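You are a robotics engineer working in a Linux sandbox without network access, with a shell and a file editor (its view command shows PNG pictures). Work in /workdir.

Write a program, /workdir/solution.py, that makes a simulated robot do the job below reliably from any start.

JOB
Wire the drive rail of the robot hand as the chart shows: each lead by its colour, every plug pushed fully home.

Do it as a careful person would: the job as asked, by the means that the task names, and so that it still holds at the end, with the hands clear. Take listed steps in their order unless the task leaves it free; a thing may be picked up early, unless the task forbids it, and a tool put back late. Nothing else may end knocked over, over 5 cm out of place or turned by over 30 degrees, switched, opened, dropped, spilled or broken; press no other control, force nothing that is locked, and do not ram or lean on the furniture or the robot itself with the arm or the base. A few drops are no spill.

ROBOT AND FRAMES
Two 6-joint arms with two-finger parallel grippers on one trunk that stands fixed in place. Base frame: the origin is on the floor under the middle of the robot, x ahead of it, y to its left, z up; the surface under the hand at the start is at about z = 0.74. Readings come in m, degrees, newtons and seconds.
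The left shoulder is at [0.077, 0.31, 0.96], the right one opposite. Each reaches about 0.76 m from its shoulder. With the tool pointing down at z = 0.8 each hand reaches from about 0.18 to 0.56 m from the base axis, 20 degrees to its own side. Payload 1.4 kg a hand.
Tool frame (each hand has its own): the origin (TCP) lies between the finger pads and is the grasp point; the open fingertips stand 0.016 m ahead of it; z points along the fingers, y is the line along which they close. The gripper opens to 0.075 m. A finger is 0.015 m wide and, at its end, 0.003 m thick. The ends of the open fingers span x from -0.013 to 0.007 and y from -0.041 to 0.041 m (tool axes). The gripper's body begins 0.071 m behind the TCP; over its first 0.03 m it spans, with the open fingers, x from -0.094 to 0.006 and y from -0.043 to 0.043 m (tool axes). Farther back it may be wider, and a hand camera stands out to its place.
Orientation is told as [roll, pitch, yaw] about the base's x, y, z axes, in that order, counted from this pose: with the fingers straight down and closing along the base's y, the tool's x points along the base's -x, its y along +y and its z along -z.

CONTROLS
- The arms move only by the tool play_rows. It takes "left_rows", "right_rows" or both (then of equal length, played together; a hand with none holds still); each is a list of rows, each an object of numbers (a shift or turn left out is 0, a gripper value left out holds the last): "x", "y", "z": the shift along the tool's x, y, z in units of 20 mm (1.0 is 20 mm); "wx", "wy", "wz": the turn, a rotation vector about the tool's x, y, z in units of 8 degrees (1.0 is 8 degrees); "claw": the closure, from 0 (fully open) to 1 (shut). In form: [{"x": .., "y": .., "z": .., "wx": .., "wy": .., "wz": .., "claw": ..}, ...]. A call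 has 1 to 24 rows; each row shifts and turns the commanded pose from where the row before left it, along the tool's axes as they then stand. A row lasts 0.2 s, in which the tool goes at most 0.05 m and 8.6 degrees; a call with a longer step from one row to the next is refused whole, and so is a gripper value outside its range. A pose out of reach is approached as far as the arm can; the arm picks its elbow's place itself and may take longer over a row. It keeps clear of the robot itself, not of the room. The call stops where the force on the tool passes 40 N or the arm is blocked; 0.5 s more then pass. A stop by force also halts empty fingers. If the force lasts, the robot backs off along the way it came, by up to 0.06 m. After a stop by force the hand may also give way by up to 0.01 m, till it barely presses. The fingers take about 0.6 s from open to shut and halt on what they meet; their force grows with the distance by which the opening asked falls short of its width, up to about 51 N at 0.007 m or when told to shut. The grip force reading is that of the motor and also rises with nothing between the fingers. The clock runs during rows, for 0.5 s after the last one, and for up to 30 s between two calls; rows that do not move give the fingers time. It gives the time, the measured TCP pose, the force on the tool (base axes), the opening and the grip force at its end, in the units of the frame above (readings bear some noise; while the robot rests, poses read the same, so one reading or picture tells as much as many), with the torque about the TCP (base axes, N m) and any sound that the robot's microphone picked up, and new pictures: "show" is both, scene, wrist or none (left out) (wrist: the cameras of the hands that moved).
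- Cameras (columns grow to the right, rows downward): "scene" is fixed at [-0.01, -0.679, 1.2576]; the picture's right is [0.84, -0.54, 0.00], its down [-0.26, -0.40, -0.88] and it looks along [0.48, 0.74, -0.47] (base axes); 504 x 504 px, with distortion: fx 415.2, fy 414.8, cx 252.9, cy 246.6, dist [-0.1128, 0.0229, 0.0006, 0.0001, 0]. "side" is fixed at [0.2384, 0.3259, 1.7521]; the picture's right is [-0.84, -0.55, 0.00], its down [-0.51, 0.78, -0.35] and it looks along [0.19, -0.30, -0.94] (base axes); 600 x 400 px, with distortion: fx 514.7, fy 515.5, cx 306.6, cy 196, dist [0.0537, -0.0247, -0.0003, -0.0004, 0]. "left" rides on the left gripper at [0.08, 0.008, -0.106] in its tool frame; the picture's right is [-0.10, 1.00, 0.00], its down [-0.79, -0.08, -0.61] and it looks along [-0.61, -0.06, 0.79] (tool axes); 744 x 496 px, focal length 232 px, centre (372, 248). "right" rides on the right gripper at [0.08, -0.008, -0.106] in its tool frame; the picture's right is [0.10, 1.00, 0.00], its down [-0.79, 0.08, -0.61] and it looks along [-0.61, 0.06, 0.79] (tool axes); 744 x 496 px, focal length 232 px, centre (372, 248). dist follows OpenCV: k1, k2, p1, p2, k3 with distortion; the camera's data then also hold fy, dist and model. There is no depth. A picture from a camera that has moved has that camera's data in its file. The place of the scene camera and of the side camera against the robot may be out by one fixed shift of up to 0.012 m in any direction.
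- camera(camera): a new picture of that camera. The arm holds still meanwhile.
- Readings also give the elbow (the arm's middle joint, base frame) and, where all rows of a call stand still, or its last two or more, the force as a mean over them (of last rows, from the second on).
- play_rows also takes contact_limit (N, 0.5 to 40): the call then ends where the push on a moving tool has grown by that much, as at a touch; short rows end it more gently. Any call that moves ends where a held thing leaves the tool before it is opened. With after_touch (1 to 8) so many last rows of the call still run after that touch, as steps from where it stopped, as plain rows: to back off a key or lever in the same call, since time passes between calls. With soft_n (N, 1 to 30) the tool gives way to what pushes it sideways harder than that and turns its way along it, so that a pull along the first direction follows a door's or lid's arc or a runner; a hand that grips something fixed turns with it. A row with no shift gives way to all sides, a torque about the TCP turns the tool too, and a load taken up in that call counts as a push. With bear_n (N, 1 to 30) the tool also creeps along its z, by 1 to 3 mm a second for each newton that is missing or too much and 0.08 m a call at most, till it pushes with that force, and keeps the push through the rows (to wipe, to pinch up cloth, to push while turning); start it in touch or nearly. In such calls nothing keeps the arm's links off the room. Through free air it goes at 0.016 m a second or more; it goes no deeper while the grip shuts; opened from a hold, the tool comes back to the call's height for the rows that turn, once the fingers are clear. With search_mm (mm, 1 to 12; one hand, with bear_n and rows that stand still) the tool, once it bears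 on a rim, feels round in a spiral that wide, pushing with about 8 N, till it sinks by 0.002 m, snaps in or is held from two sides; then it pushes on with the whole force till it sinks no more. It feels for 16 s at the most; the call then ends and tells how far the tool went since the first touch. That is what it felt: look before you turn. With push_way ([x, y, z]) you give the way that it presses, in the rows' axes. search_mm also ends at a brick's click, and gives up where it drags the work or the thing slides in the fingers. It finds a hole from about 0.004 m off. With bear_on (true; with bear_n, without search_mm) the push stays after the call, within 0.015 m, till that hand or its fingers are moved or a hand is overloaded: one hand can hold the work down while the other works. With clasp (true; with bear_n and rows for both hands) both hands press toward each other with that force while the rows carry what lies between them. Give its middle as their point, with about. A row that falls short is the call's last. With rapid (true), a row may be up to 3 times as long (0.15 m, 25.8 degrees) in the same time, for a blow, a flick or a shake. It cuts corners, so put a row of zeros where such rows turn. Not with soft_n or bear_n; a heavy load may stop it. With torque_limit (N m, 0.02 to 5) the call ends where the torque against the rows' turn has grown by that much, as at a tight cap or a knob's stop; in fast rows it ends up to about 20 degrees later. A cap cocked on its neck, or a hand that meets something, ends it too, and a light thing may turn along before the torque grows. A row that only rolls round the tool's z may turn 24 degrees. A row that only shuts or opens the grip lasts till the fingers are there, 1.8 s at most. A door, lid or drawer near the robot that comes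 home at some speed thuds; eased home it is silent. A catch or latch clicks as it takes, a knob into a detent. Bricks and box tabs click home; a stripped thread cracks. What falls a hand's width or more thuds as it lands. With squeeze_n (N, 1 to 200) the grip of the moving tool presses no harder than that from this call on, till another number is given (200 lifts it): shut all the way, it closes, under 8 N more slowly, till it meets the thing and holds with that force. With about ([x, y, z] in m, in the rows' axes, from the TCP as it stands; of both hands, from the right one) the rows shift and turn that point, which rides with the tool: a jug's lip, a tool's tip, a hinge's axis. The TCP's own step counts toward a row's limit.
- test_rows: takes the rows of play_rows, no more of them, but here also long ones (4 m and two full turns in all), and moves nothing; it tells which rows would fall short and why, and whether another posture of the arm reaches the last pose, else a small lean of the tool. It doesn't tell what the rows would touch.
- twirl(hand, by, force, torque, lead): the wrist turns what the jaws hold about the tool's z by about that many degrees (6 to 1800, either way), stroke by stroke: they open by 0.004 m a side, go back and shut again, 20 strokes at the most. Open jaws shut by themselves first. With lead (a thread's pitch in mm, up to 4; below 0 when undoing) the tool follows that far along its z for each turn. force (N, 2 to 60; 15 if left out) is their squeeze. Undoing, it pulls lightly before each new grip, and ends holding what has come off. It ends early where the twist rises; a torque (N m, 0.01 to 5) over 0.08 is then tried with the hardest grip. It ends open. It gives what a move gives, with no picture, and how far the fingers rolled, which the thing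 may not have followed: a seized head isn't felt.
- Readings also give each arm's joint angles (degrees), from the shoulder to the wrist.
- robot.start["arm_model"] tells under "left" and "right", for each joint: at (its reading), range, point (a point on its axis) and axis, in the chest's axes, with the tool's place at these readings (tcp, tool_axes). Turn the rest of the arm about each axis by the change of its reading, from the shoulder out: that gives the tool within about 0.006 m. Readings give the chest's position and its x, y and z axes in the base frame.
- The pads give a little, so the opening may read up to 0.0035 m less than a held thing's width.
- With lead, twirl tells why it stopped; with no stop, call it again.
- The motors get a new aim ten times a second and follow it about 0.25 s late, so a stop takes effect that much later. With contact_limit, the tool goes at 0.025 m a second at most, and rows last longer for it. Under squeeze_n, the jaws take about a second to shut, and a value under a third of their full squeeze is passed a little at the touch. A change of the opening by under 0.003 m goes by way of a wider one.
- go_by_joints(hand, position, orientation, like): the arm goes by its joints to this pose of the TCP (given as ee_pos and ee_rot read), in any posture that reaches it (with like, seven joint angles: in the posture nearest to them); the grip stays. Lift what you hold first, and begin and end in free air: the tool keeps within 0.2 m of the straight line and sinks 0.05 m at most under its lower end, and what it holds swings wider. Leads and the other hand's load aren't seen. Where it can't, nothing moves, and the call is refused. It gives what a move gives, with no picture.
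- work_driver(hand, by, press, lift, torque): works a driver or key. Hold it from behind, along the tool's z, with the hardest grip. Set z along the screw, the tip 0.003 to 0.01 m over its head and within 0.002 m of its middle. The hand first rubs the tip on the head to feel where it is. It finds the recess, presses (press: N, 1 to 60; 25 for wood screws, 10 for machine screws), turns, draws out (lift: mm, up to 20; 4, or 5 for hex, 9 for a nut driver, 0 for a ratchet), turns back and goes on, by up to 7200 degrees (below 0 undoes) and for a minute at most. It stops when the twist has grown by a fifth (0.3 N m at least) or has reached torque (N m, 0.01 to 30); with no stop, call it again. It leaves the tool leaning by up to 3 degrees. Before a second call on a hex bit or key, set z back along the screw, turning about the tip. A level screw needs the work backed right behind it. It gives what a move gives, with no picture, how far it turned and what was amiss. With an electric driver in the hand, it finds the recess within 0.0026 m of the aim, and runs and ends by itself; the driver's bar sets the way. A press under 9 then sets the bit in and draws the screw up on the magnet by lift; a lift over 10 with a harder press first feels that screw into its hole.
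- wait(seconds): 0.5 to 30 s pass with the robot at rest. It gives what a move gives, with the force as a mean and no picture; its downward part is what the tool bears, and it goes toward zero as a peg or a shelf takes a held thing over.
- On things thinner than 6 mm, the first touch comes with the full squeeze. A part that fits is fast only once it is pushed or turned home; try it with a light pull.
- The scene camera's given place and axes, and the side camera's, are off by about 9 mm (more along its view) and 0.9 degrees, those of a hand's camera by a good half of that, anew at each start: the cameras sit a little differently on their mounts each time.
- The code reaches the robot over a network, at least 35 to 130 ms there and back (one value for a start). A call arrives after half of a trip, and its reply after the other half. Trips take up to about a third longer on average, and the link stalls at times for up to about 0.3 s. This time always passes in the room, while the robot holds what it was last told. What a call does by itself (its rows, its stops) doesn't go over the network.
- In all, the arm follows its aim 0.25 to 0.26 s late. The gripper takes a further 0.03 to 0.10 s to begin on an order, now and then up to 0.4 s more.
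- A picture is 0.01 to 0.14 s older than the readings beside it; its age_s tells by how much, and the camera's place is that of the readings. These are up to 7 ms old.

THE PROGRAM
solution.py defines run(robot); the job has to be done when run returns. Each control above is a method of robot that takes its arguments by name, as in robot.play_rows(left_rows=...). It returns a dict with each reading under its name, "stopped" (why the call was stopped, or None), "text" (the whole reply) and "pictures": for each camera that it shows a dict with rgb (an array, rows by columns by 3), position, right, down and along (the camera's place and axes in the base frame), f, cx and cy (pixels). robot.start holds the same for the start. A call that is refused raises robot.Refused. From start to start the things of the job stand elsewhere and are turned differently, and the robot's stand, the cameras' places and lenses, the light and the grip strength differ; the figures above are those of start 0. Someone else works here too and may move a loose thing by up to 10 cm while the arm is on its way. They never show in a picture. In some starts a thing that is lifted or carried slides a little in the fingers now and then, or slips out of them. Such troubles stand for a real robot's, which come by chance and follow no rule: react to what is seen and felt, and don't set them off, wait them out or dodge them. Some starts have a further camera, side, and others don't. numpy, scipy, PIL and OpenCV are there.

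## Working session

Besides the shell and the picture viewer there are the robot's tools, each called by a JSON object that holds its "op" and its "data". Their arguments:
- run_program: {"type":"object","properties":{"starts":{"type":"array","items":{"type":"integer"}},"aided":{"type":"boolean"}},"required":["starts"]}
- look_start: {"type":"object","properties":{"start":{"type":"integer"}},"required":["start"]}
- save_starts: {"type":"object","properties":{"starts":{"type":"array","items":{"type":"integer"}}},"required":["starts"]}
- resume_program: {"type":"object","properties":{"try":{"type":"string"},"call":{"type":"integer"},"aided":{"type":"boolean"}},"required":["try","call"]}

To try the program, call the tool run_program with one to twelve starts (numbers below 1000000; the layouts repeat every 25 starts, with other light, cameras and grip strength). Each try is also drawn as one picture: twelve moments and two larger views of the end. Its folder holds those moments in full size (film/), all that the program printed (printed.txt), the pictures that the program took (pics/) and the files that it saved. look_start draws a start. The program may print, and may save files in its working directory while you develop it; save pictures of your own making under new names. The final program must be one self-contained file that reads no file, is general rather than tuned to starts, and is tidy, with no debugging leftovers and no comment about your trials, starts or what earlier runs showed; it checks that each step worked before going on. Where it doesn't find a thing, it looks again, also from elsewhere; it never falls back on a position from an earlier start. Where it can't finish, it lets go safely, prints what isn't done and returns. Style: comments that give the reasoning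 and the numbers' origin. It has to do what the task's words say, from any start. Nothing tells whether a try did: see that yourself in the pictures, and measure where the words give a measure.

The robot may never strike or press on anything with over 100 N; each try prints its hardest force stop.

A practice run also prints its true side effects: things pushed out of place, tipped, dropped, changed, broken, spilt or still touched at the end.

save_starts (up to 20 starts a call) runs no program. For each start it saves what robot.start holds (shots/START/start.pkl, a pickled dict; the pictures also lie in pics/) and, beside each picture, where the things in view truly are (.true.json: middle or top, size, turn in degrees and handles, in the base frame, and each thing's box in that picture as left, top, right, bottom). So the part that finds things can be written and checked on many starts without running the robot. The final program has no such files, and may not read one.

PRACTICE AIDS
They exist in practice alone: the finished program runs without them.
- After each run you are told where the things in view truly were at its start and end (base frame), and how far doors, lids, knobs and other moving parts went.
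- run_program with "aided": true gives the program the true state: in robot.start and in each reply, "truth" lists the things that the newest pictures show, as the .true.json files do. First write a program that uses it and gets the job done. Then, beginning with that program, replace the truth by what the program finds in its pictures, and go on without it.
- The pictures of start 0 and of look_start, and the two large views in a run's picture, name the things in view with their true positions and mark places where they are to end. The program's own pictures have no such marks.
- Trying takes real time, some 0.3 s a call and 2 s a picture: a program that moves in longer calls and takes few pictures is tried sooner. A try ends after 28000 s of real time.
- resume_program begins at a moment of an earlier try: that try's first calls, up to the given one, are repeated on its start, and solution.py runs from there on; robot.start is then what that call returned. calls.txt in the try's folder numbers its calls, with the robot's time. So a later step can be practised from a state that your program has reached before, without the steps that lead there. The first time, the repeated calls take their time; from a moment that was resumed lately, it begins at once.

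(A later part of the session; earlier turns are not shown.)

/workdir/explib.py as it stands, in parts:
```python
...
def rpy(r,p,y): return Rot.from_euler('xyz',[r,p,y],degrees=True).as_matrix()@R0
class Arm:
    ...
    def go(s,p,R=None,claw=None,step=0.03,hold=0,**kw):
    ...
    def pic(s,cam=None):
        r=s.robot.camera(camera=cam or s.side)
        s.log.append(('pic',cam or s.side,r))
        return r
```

View /workdir/v/a.png

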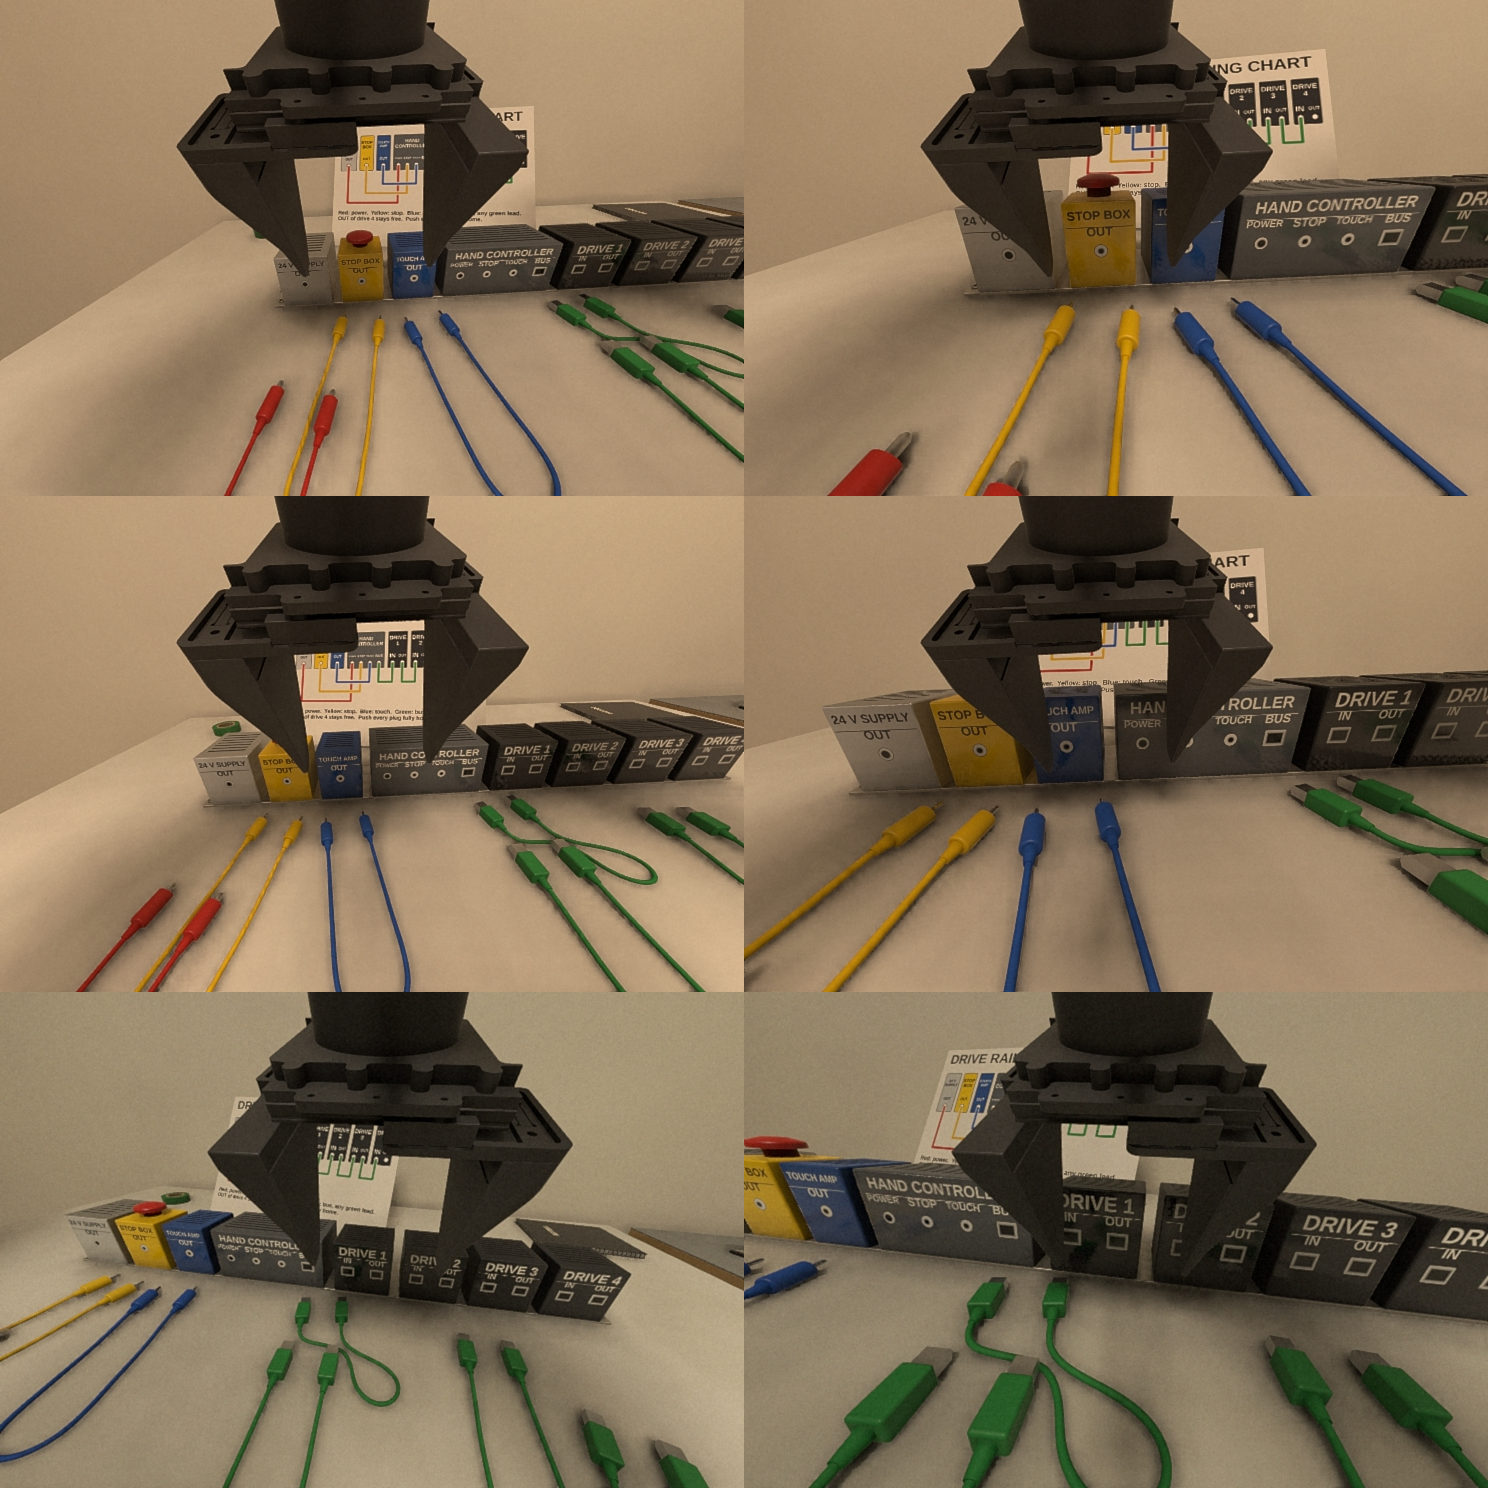

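```bash
cd /workdir && python3 -c "
import pickle,cv2,numpy as np
log=pickle.load(open('runs/003_start0/log.pkl','rb'))
P=[l for l in log if l[0]=='pic']
ims=[p[2]['pictures'][p[1]]['rgb'][::-1,::-1,::-1] for p in P]
def c(i,x,y,w=186,h=124,s=4): return cv2.resize(ims[i][y:y+h,x:x+w],None,fx=s,fy=s,interpolation=cv2.INTER_CUBIC)
cv2.imwrite('v/a.png',np.vstack([np.hstack([c(3,110,372),c(3,490,180)]),np.hstack([c(11,100,330),c(11,520,210)]),np.hstack([c(5,90,270),c(13,90,300)])]))
"
```

```text
(no output)
```

View /workdir/v/a.png

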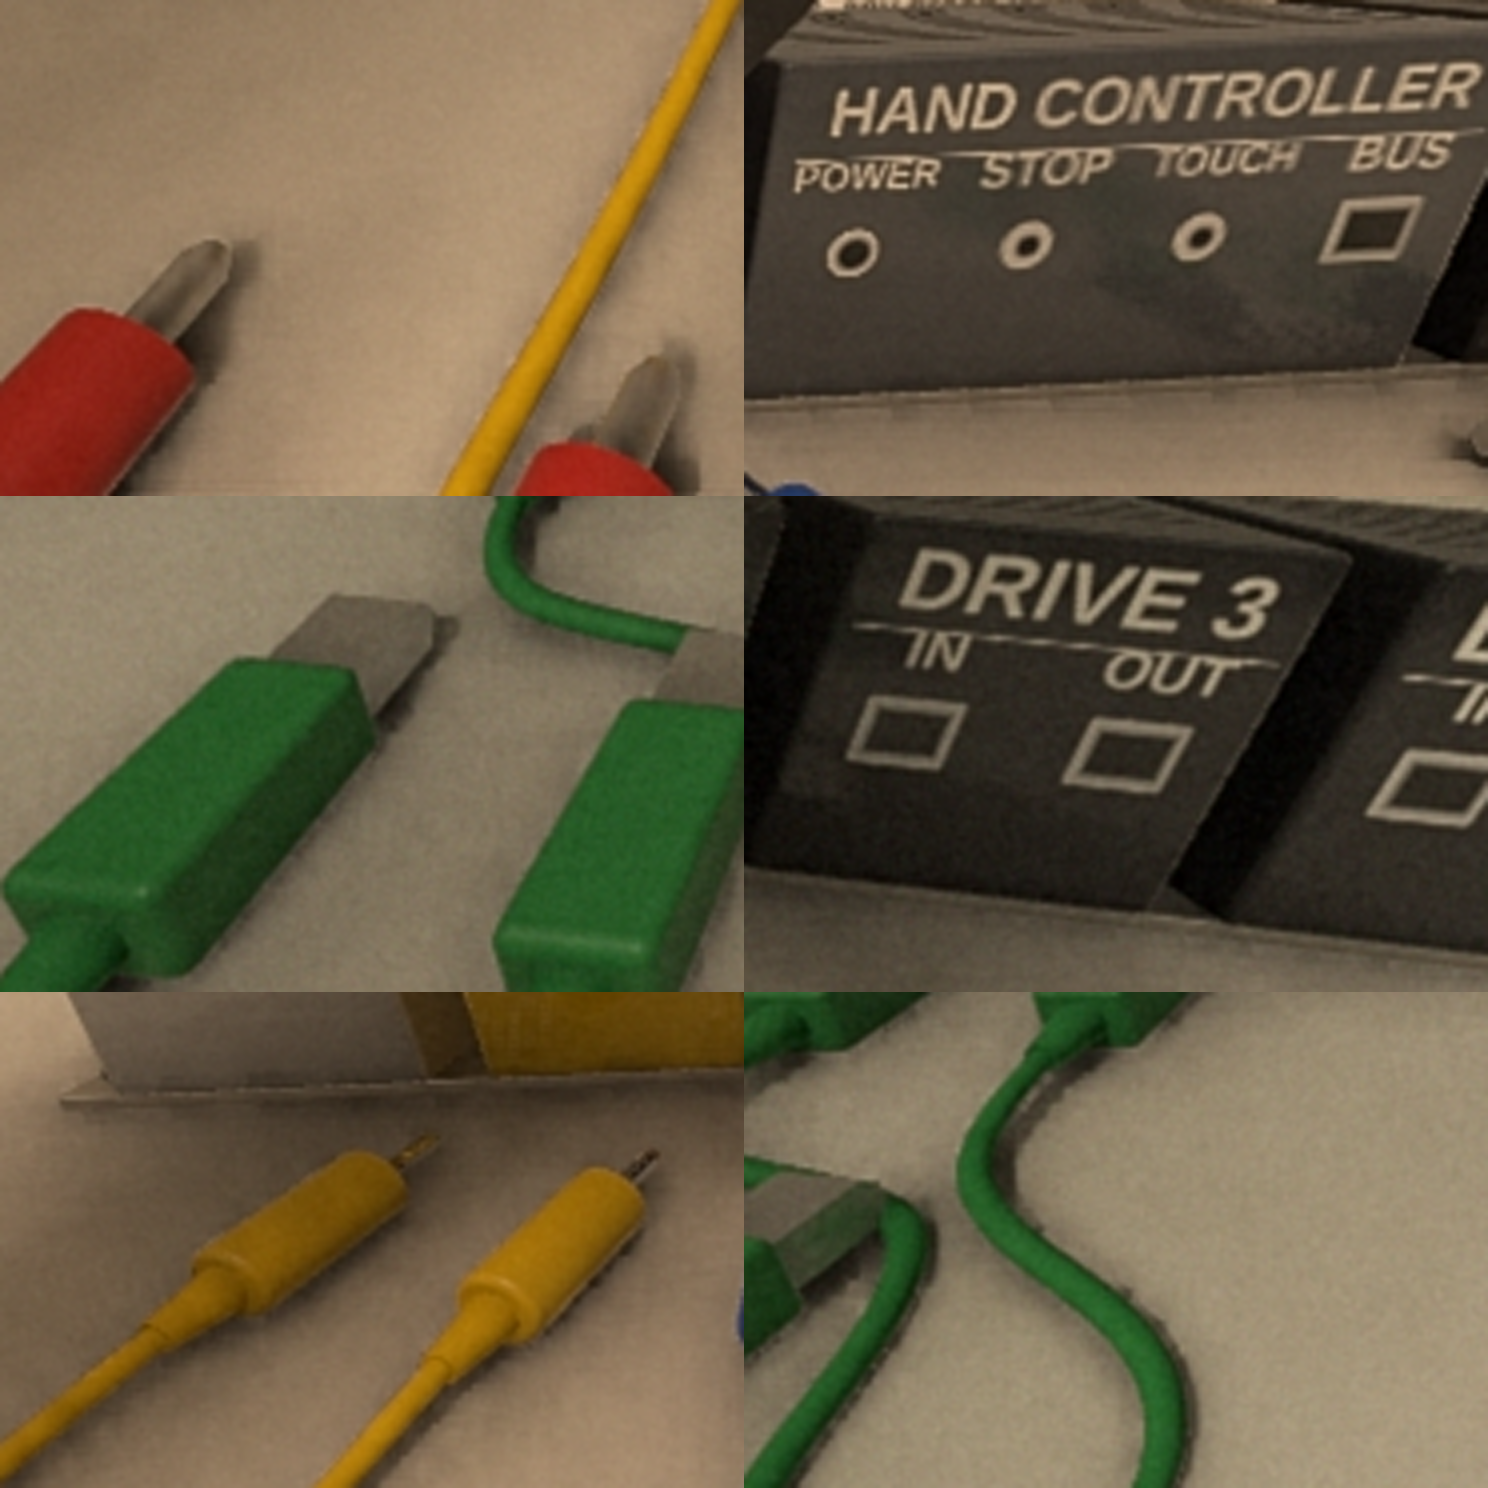

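```bash
cd /workdir && cat > tl.py <<'E'
import pickle,cv2,numpy as np
from scipy.spatial.transform import Rotation as Rot
def load(run):
    import glob
    d=glob.glob(f'/workdir/runs/{run:03d}_*')[0]
    return pickle.load(open(d+'/log.pkl','rb'))
def pics(log): return [dict(p[2]['pictures'][p[1]],cam=p[1],truth=p[2].get('truth')) for p in log if p[0]=='pic']
def camR(p):
    R=np.array([p['right'],p['down'],p['along']]).T
    u,s,vt=np.linalg.svd(R); return u@vt
def proj(X,R,t,f=231.6,c=(371.5,247.5)):
    Y=(X-t)@R
    return f*Y[...,:2]/Y[...,2:]+c
def ray(uv,R,f=231.6,c=(371.5,247.5)):
    uv=np.asarray(uv,float); d=np.concatenate([(uv-c)/f,np.ones(uv.shape[:-1]+(1,))],-1); return d@R.T
def up(p): return np.ascontiguousarray(p['rgb'][::-1,::-1,::-1])
E
cat > m1.py <<'E'
from tl import *
P=pics(load(3))
# rough: bottom corners of modules on the table
for i,pts in ((3,[(230,290),(478,277),(653,270)]),(5,[(115,271),(364,284),(553,275)]),(11,[(130,270),(393,286),(638,319)])):
    p=P[i]; R=camR(p); t=p['position']
    for u,v in pts:
        d=ray((743-u,495-v),R); print(i,np.round(t+d*(0.742-t[2])/d[2],3))
# gripper masks
for cam in('left','right'):
    S=np.array([cv2.cvtColor(p['rgb'],cv2.COLOR_RGB2GRAY) for p in P if p['cam']==cam]).astype(np.float32)
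    m=(S.max(0)<95).astype(np.uint8)
    m=cv2.morphologyEx(m,cv2.MORPH_OPEN,np.ones((5,5)))
    cv2.imwrite(f'v/mask_{cam}.png',m*255)
cv2.imwrite('v/a.png',np.hstack([cv2.imread(f'v/mask_{c}.png')[::-2,::-2] for c in('left','right')]))
E
python3 m1.py
```

```text
3 [0.56  0.33  0.742]
3 [0.547 0.101 0.742]
3 [ 0.534 -0.056  0.742]
5 [0.62  0.382 0.742]
5 [0.55  0.104 0.742]
5 [ 0.539 -0.067  0.742]
11 [0.534 0.068 0.742]
11 [ 0.545 -0.167  0.742]
11 [ 0.528 -0.356  0.742]
```

View /workdir/v/a.png

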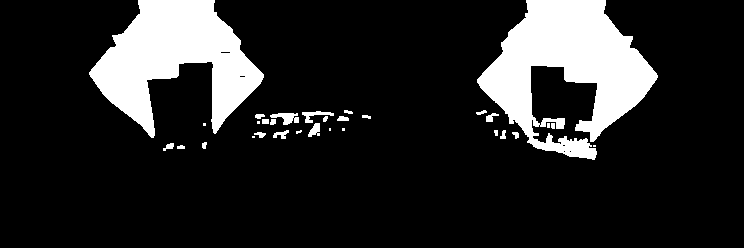

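```bash
cd /workdir && cat > m2.py <<'E'
from tl import *
from scipy.optimize import least_squares
from scipy.sparse import lil_matrix
P=pics(load(3))
M={}
for cam in('left','right'):
    m=cv2.imread(f'v/mask_{cam}.png',0)[::-1,::-1].copy()
    m[280:]=0
    if cam=='right':
        m[235:,322:440]=0; m[215:,:250]=0; m[215:,322:438]=0
    else: m[215:,490:]=0; m[240:,315:420]=0
    n,l=cv2.connectedComponents(m); m=(l==l[20,372 if cam=='left' else 400]).astype(np.uint8)
    M[cam]=cv2.dilate(m,np.ones((9,9)))[::-1,::-1].copy()
pickle.dump(M,open('masks0.pkl','wb'))
a=np.radians(-2.5)
O=np.array([0.558,0.34,0.74]); U=np.array([np.sin(a),-np.cos(a),0]); V=np.array([0,0,1.])
S=2000; W,H=1600,200
def grid():
    u,v=np.meshgrid(np.arange(W)/S,(H-np.arange(H))/S-0.01); return O+u[...,None]*U+v[...,None]*V
G=grid()
def rect(p,R,t):
    uv=proj(G,R,t).astype(np.float32); z=((G-t)@R)[...,2]
    im=cv2.remap(p['rgb'],uv[...,0],uv[...,1],cv2.INTER_CUBIC)
    ok=cv2.remap(1-M[p['cam']],uv[...,0],uv[...,1],cv2.INTER_NEAREST)*(z>0.02)
    return im,ok.astype(np.uint8),uv
if __name__=='__main__':
    out=[]
    for p in P:
        im,ok,uv=rect(p,camR(p),p['position']); out.append(im*ok[...,None])
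    cv2.imwrite('v/a.png',cv2.resize(np.vstack(out)[...,::-1],None,fx=.5,fy=.5,interpolation=cv2.INTER_AREA))
E
python3 m2.py
```

```text
(no output)
```

View /workdir/v/a.png

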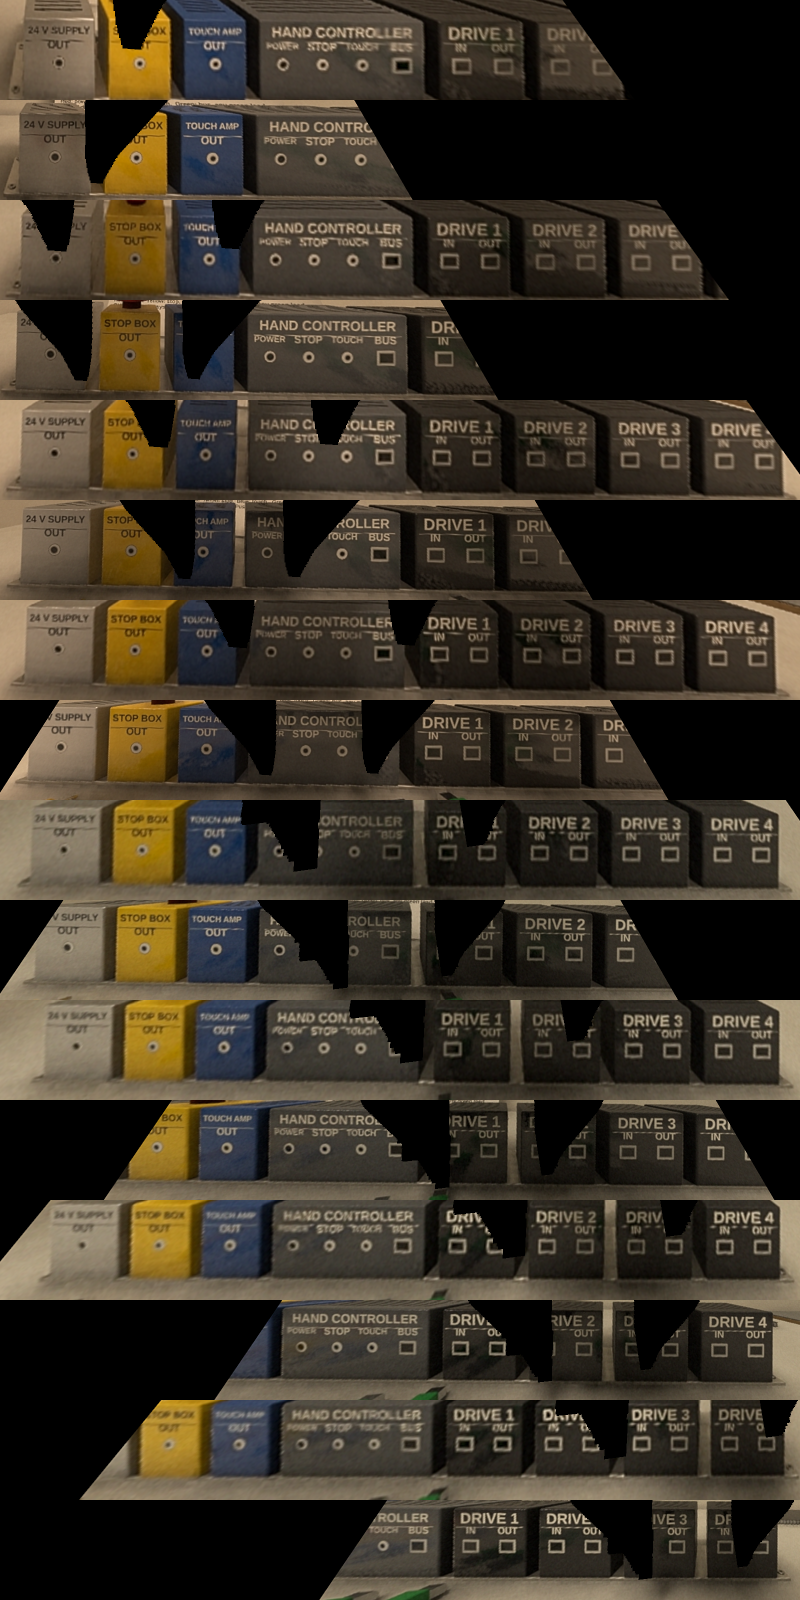

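```bash
cd /workdir && cat > m3.py <<'E'
from m2 import *
R=[camR(p) for p in P]; T=[p['position'].copy() for p in P]
Rp=[r.copy() for r in R]; Tp=[t.copy() for t in T]
def hp(im):
    g=cv2.cvtColor(im,cv2.COLOR_RGB2GRAY).astype(np.float32); g=np.log(g+10); return g-cv2.GaussianBlur(g,(0,0),6)
def toplane(uv,R,t):
    d=ray(uv,R); n=np.cross(U,V); X=t+d*(((O-t)@n)/(d@n))[:,None]; return np.c_[(X-O)@U,(X-O)@V]
def solve(pairs):
    global R,T
    def unpack(x):
        return [Rot.from_rotvec(x[6*i:6*i+3]).as_matrix()@Rp[i] for i in range(16)],[Tp[i]+x[6*i+3:6*i+6] for i in range(16)]
    def f(x):
        R,T=unpack(x); r=[]
        for i,j,a,b in pairs:
            q=toplane(a,R[i],T[i]); X=O+q[:,:1]*U+q[:,1:]*V
            r.append((proj(X,R[j],T[j])-b).ravel()/0.3)
        r.append((x.reshape(16,6)/np.array([.05,.05,.05,.01,.01,.01])).ravel()*0.3)
        return np.concatenate(r)
    x0=np.concatenate([np.r_[Rot.from_matrix(R[i]@Rp[i].T).as_rotvec(),T[i]-Tp[i]] for i in range(16)])
    s=least_squares(f,x0,loss='soft_l1',x_scale=0.01,max_nfev=25); R,T=unpack(s.x)
    print('med',np.median(np.abs(s.fun[:-96]))*.3,len(s.fun))
    return s.x
sift=cv2.SIFT_create(contrastThreshold=0.02)
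F=[]
for p,r,t in zip(P,R,T):
    im,ok,uv=rect(p,r,t); g=cv2.cvtColor(im,cv2.COLOR_RGB2GRAY); ok[:25]=0; ok[140:]=0
    k,d=sift.detectAndCompute(cv2.normalize(g,None,0,255,cv2.NORM_MINMAX),cv2.erode(ok,np.ones((9,9))))
    F.append((np.array([q.pt for q in k],np.float32),d,uv))
def back(uv,q): return cv2.remap(uv,q[None,:,0].astype(np.float32),q[None,:,1].astype(np.float32),cv2.INTER_LINEAR)[0].astype(float)
pairs=[]
for i in range(16):
  for j in range(i+1,16):
    a,b=F[i],F[j]
    D=np.linalg.norm(a[1][:,None]-b[1][None],axis=2); dd=np.abs(a[0][:,None]-b[0][None]); D[(dd[...,0]>70)|(dd[...,1]>30)]=1e4
    k=D.argmin(1); s=np.sort(D,1); g=(s[:,0]<0.8*s[:,1])&(s[:,0]<300)
    if g.sum()<15: continue
    Hm,inl=cv2.findHomography(a[0][g],b[0][k[g]],cv2.RANSAC,2.0); inl=inl.ravel()>0
    if inl.sum()<15: continue
    pairs.append((i,j,back(a[2],a[0][g][inl][:40]),back(b[2],b[0][k[g]][inl][:40])))
print(len(pairs)); solve(pairs)
for it in range(2):
    RE=[rect(p,r,t) for p,r,t in zip(P,R,T)]; HP=[hp(e[0]) for e in RE]
    OK=[cv2.erode(e[1],np.ones((41,41))) for e in RE]
    Wt=[]
    for e in RE:
        w=np.linalg.norm(np.gradient(e[2],axis=1),axis=2)*np.linalg.norm(np.gradient(e[2],axis=0),axis=2); Wt.append(np.minimum(w,1)**2*cv2.erode(e[1],np.ones((9,9))))
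    mean=sum(h*w for h,w in zip(HP,Wt))/(sum(Wt)+1e-9)
    cor=cv2.goodFeaturesToTrack(cv2.GaussianBlur(mean.astype(np.float32),(0,0),1.5),90,0.05,22,mask=np.pad(np.ones((85,W-60),np.uint8),((45,70),(30,30))),blockSize=13)[:,0].astype(int)
    obs=[]
    for i in range(16):
        o={}
        for k,(x,y) in enumerate(cor):
            if not OK[i][y,x]: continue
            c=cv2.matchTemplate(HP[i][y-17:y+18,x-17:x+18],mean[y-12:y+13,x-12:x+13].astype(np.float32),cv2.TM_CCOEFF_NORMED)
            b,a=np.unravel_index(c.argmax(),c.shape)
            if c.max()<.85 or not(0<a<10 and 0<b<10): continue
            sp=lambda l,m,r:0.5*(l-r)/(l-2*m+r)
            o[k]=back(RE[i][2],np.array([[x+a-5+sp(*c[b,a-1:a+2]),y+b-5+sp(*c[b-1:b+2,a])]]))[0]
        obs.append(o)
    pairs=[]
    for i in range(16):
      for j in range(i+1,16):
        ks=[k for k in obs[i] if k in obs[j]]
        if len(ks)>5: pairs.append((i,j,np.array([obs[i][k] for k in ks]),np.array([obs[j][k] for k in ks])))
    x=solve(pairs)
print(np.round(np.c_[np.degrees(x.reshape(16,6)[:,:3]),x.reshape(16,6)[:,3:]*1000],1))
pickle.dump((R,T,obs,cor),open('ba0.pkl','wb'))
col=sum(e[0]*w[...,None] for e,w in zip(RE,Wt))/(sum(Wt)+1e-9)[...,None]
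cv2.imwrite('v/ortho.png',col[...,::-1])
c=cv2.resize(col[...,::-1],None,fx=2,fy=2,interpolation=cv2.INTER_CUBIC)*1.5
cv2.imwrite('v/a.png',np.vstack([c[:,:1600],c[:,1600:]]))
E
time python3 m3.py
```

```text
116
med 0.14682589919466693 9186
med 0.048390299386340985 4860
med 0.0496113979750561 4674
[[  0.2  -1.5   0.3   5.8  -5.    1.8]
 [  0.   -1.6   0.3   6.2  -7.8   1.9]
 [  0.1  -1.6   0.1   1.7  -3.8  -0.2]
 [ -0.2  -1.7   0.1   1.9  -8.4   1. ]
 [ -0.1  -1.6   0.1  -3.   -4.8  -1.9]
 [ -0.3  -1.6   0.1  -3.4  -7.6  -0.5]
 [ -0.2  -1.6   0.1  -6.6  -4.1  -2.7]
 [ -0.4  -1.6  -0.   -7.5  -6.9  -0.7]
 [ -0.2  -0.8  -0.3  -4.1   5.6   0.4]
 [ -0.3  -0.9  -0.3  -5.1   3.2   1.2]
 [ -0.1  -0.8  -0.2  -8.9   7.9   0.1]
 [ -0.2  -0.9  -0.2  -9.1   5.1   1.3]
 [  0.1  -0.7  -0.4 -12.5   8.8  -0.6]
 [ -0.   -0.9  -0.2 -13.2   6.6   0.8]
 [  0.3  -0.7  -0.4 -16.3   9.   -1.6]
 [  0.1  -0.8  -0.5 -17.7   6.3  -0.3]][ WARN:0@62.496] global loadsave.cpp:1063 imwrite_ Unsupported depth image for selected encoder is fallbacked to CV_8U.

real	1m2.763s
user	0m53.092s
sys	0m16.458s
```

View /workdir/v/a.png

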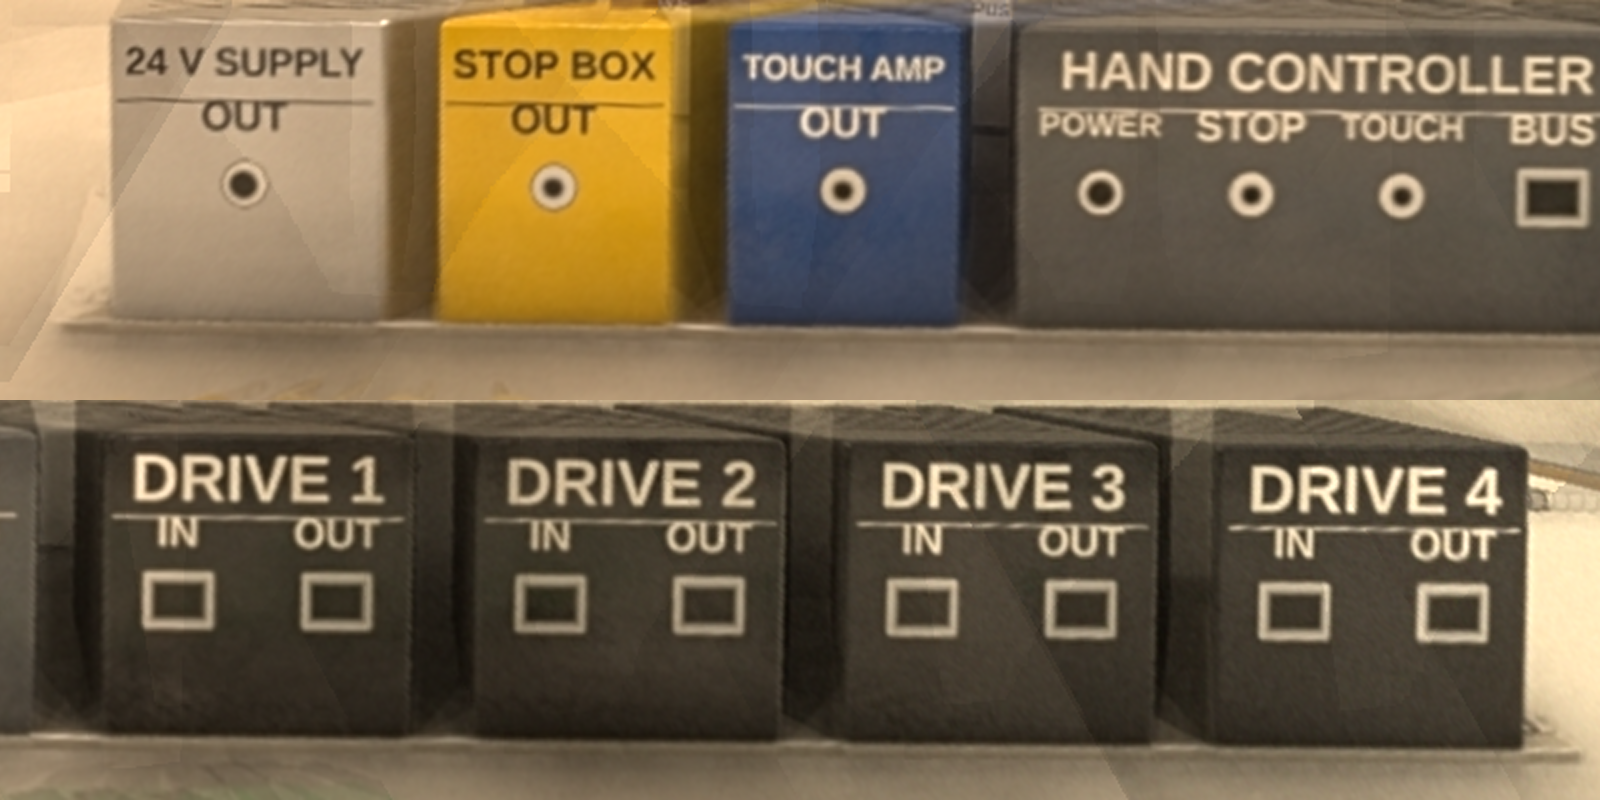

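```bash
cd /workdir && cat > m4.py <<'E'
from m2 import *
R,T,obs,cor=pickle.load(open('ba0.pkl','rb'))
tr=[t for t in P[0]['truth'] if 'plug' in t['name']]
# top-down rectification near some plugs
def top(i,c,z=0.747,h=0.05,s=5000):
    n=int(2*h*s); x,y=np.meshgrid(c[0]+h-np.arange(n)/s,c[1]+h-np.arange(n)/s,indexing='ij')
    uv=proj(np.stack([x,y,0*x+z],-1),R[i],T[i]).astype(np.float32)
    return cv2.remap(P[i]['rgb'],uv[...,0],uv[...,1],cv2.INTER_CUBIC)[...,::-1]
cv2.imwrite('v/a.png',np.vstack([np.hstack([top(0,(.40,.27)),top(2,(.48,.21)),top(10,(.41,-.08))]),np.hstack([top(1,(.40,.27)),top(3,(.48,.21)),top(11,(.41,-.08))])]))
E
python3 m4.py
```

```text
(no output)
```

View /workdir/v/a.png

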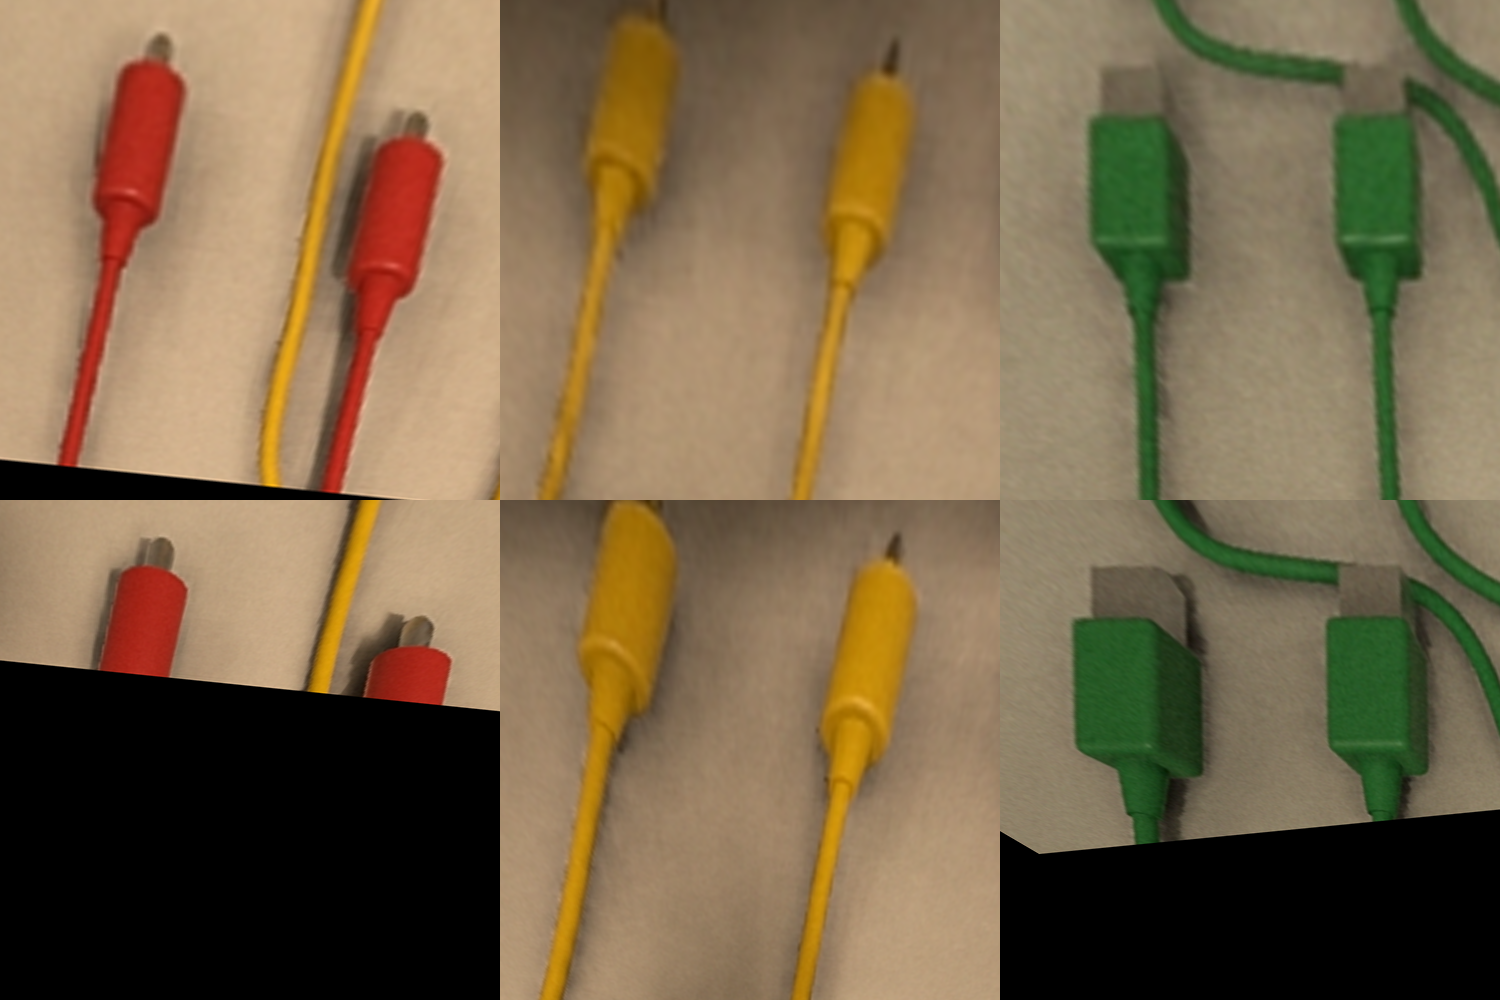

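```bash
cd /workdir && cat > exp2.py <<'E'
def run(robot):
    log=[('start',robot.start)]
    A=Arm(robot,'right',log)
    c=robot.start['pictures']['scene']
    p=c['position']+0.30*c['along']; p[2]-=0.03
    print(p,c['along'])
    a=c['along']; yaw=np.degrees(np.arctan2(a[1],a[0]))-90
    A.go(p,rpy(np.degrees(np.arcsin(a[2])),0,yaw)); A.pic('scene'); A.pic()
    A.go(p,claw=1.0,hold=5); A.pic('scene'); A.pic()
    A.go(p,claw=0.8,hold=5); A.pic()
    A.go(p,claw=0.6,hold=5); A.pic()
    pickle.dump(log,open('log.pkl','wb'))
E
cat explib.py exp2.py > solution.py
```

```text
(no output)
```

{"op": "run_program", "data": {"starts": [11]}}

```text
start 11: the program ran to its end; ended at 10 s after 10 calls; force stops 0; side effects: none; picture: runs/004_start11/film.png
truly, at the start (base frame, m): red lead middle [0.33, 0.405, 0.743]; red plug middle [0.438, 0.421, 0.747], turned -94.0 degrees; red plug middle [0.434, 0.374, 0.747], turned -94.0 degrees; yellow lead middle [0.375, 0.263, 0.743]; yellow plug middle [0.468, 0.309, 0.747], turned -77.0 degrees; yellow plug middle [0.479, 0.262, 0.747], turned -77.0 degrees; blue lead middle [0.388, 0.195, 0.744]; blue plug middle [0.484, 0.22, 0.747], turned -90.0 degrees; blue plug middle [0.483, 0.171, 0.747], turned -90.0 degrees; green lead middle [0.377, 0.14, 0.745]; green plug middle [0.457, 0.124, 0.748], turned -121.0 degrees; green plug middle [0.451, 0.084, 0.747], turned -115.0 degrees; green lead middle [0.327, -0.02, 0.743]; green plug middle [0.414, -0.006, 0.747], turned -97.0 degrees; green plug middle [0.409, -0.054, 0.747], turned -97.0 degrees; green lead middle [0.387, -0.08, 0.743]
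truly, at the end (base frame, m): red lead middle [0.33, 0.405, 0.743]; red plug middle [0.438, 0.421, 0.747], turned -94.0 degrees; red plug middle [0.434, 0.374, 0.747], turned -94.0 degrees; yellow lead middle [0.375, 0.263, 0.743]; yellow plug middle [0.468, 0.309, 0.747], turned -77.0 degrees; yellow plug middle [0.479, 0.262, 0.747], turned -77.0 degrees; blue lead middle [0.388, 0.195, 0.744]; blue plug middle [0.484, 0.22, 0.747], turned -90.0 degrees; blue plug middle [0.483, 0.171, 0.747], turned -90.0 degrees; green lead middle [0.377, 0.14, 0.745]; green plug middle [0.457, 0.124, 0.748], turned -121.0 degrees; green plug middle [0.451, 0.084, 0.747], turned -115.0 degrees; green lead middle [0.327, -0.02, 0.743]; green plug middle [0.414, -0.006, 0.747], turned -97.0 degrees; green plug middle [0.409, -0.054, 0.747], turned -97.0 degrees; green lead middle [0.387, -0.08, 0.743]
[ 0.34951 -0.44395  0.9862 ] [ 0.1217  0.9445 -0.305 ]
t=3.6 right cmd [ 349.5 -443.9  986.2] err [-1.2  0.8 -0.3] rerr [ 0.4 -0.  -0.1] F [-5.9, 0.8, -1.7] w 0.0749 g 0.0 
t=5.8 right cmd [ 349.5 -443.9  986.2] err [-0.9 -0.2 -0.1] rerr [ 0.2 -0.1  0. ] F [-3.7, 0.9, -1.0] w 0.0 g 39.8 
t=7.9 right cmd [ 349.5 -443.9  986.2] err [-1.4 -0.8 -0.3] rerr [ 0.2 -0.1 -0.2] F [-1.2, 0.5, -0.4] w 0.0149 g 0.1 
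t=9.9 right cmd [ 349.5 -443.9  986.2] err [-0.5 -0.9 -0.3] rerr [ 0.2 -0.2 -0.1] F [-3.1, 1.1, -1.1] w 0.03 g 0.0
```

```bash
cd /workdir && cat > m5.py <<'E'
from tl import *
from explib import rpy
log=load(4); P=pics(log); g=[l for l in log if l[0]=='go'][1][4]
p=P[2]; R=camR(p); t=p['position']; tp=np.array(g['right_ee_pos']); tR=rpy(*g['right_ee_rot'])
s=5000
x,z=np.meshgrid(0.11-np.arange(1150)/s,-0.15+np.arange(900)/s)
X=tp+np.stack([x,0*x,z],-1)@tR.T
Y=((X-t)@R).reshape(-1,3)
uv=cv2.projectPoints(Y,np.zeros(3),np.zeros(3),np.array([[p['f'],0,p['cx']],[0,p['fy'],p['cy']],[0,0,1]]),p['dist'])[0].reshape(x.shape+(2,)).astype(np.float32)
im=cv2.remap(p['rgb'],uv[...,0],uv[...,1],cv2.INTER_CUBIC)[...,::-1]
im=(255*(im/255.)**0.6).astype(np.uint8).copy()
for k in range(0,1150,50): im[::4,k]=(0,0,255) if k==550 else (255,200,0)
for k in range(0,900,50): im[k,::4]=(0,0,255) if k==750 else (255,200,0)
b=np.vstack([up(P[i])[60:360,200:600] for i in (1,3,4)])
cv2.imwrite('v/a.png',np.hstack([im,(255*(b/255.)**0.6).astype(np.uint8)]))
E
python3 m5.py
```

```text
(no output)
```

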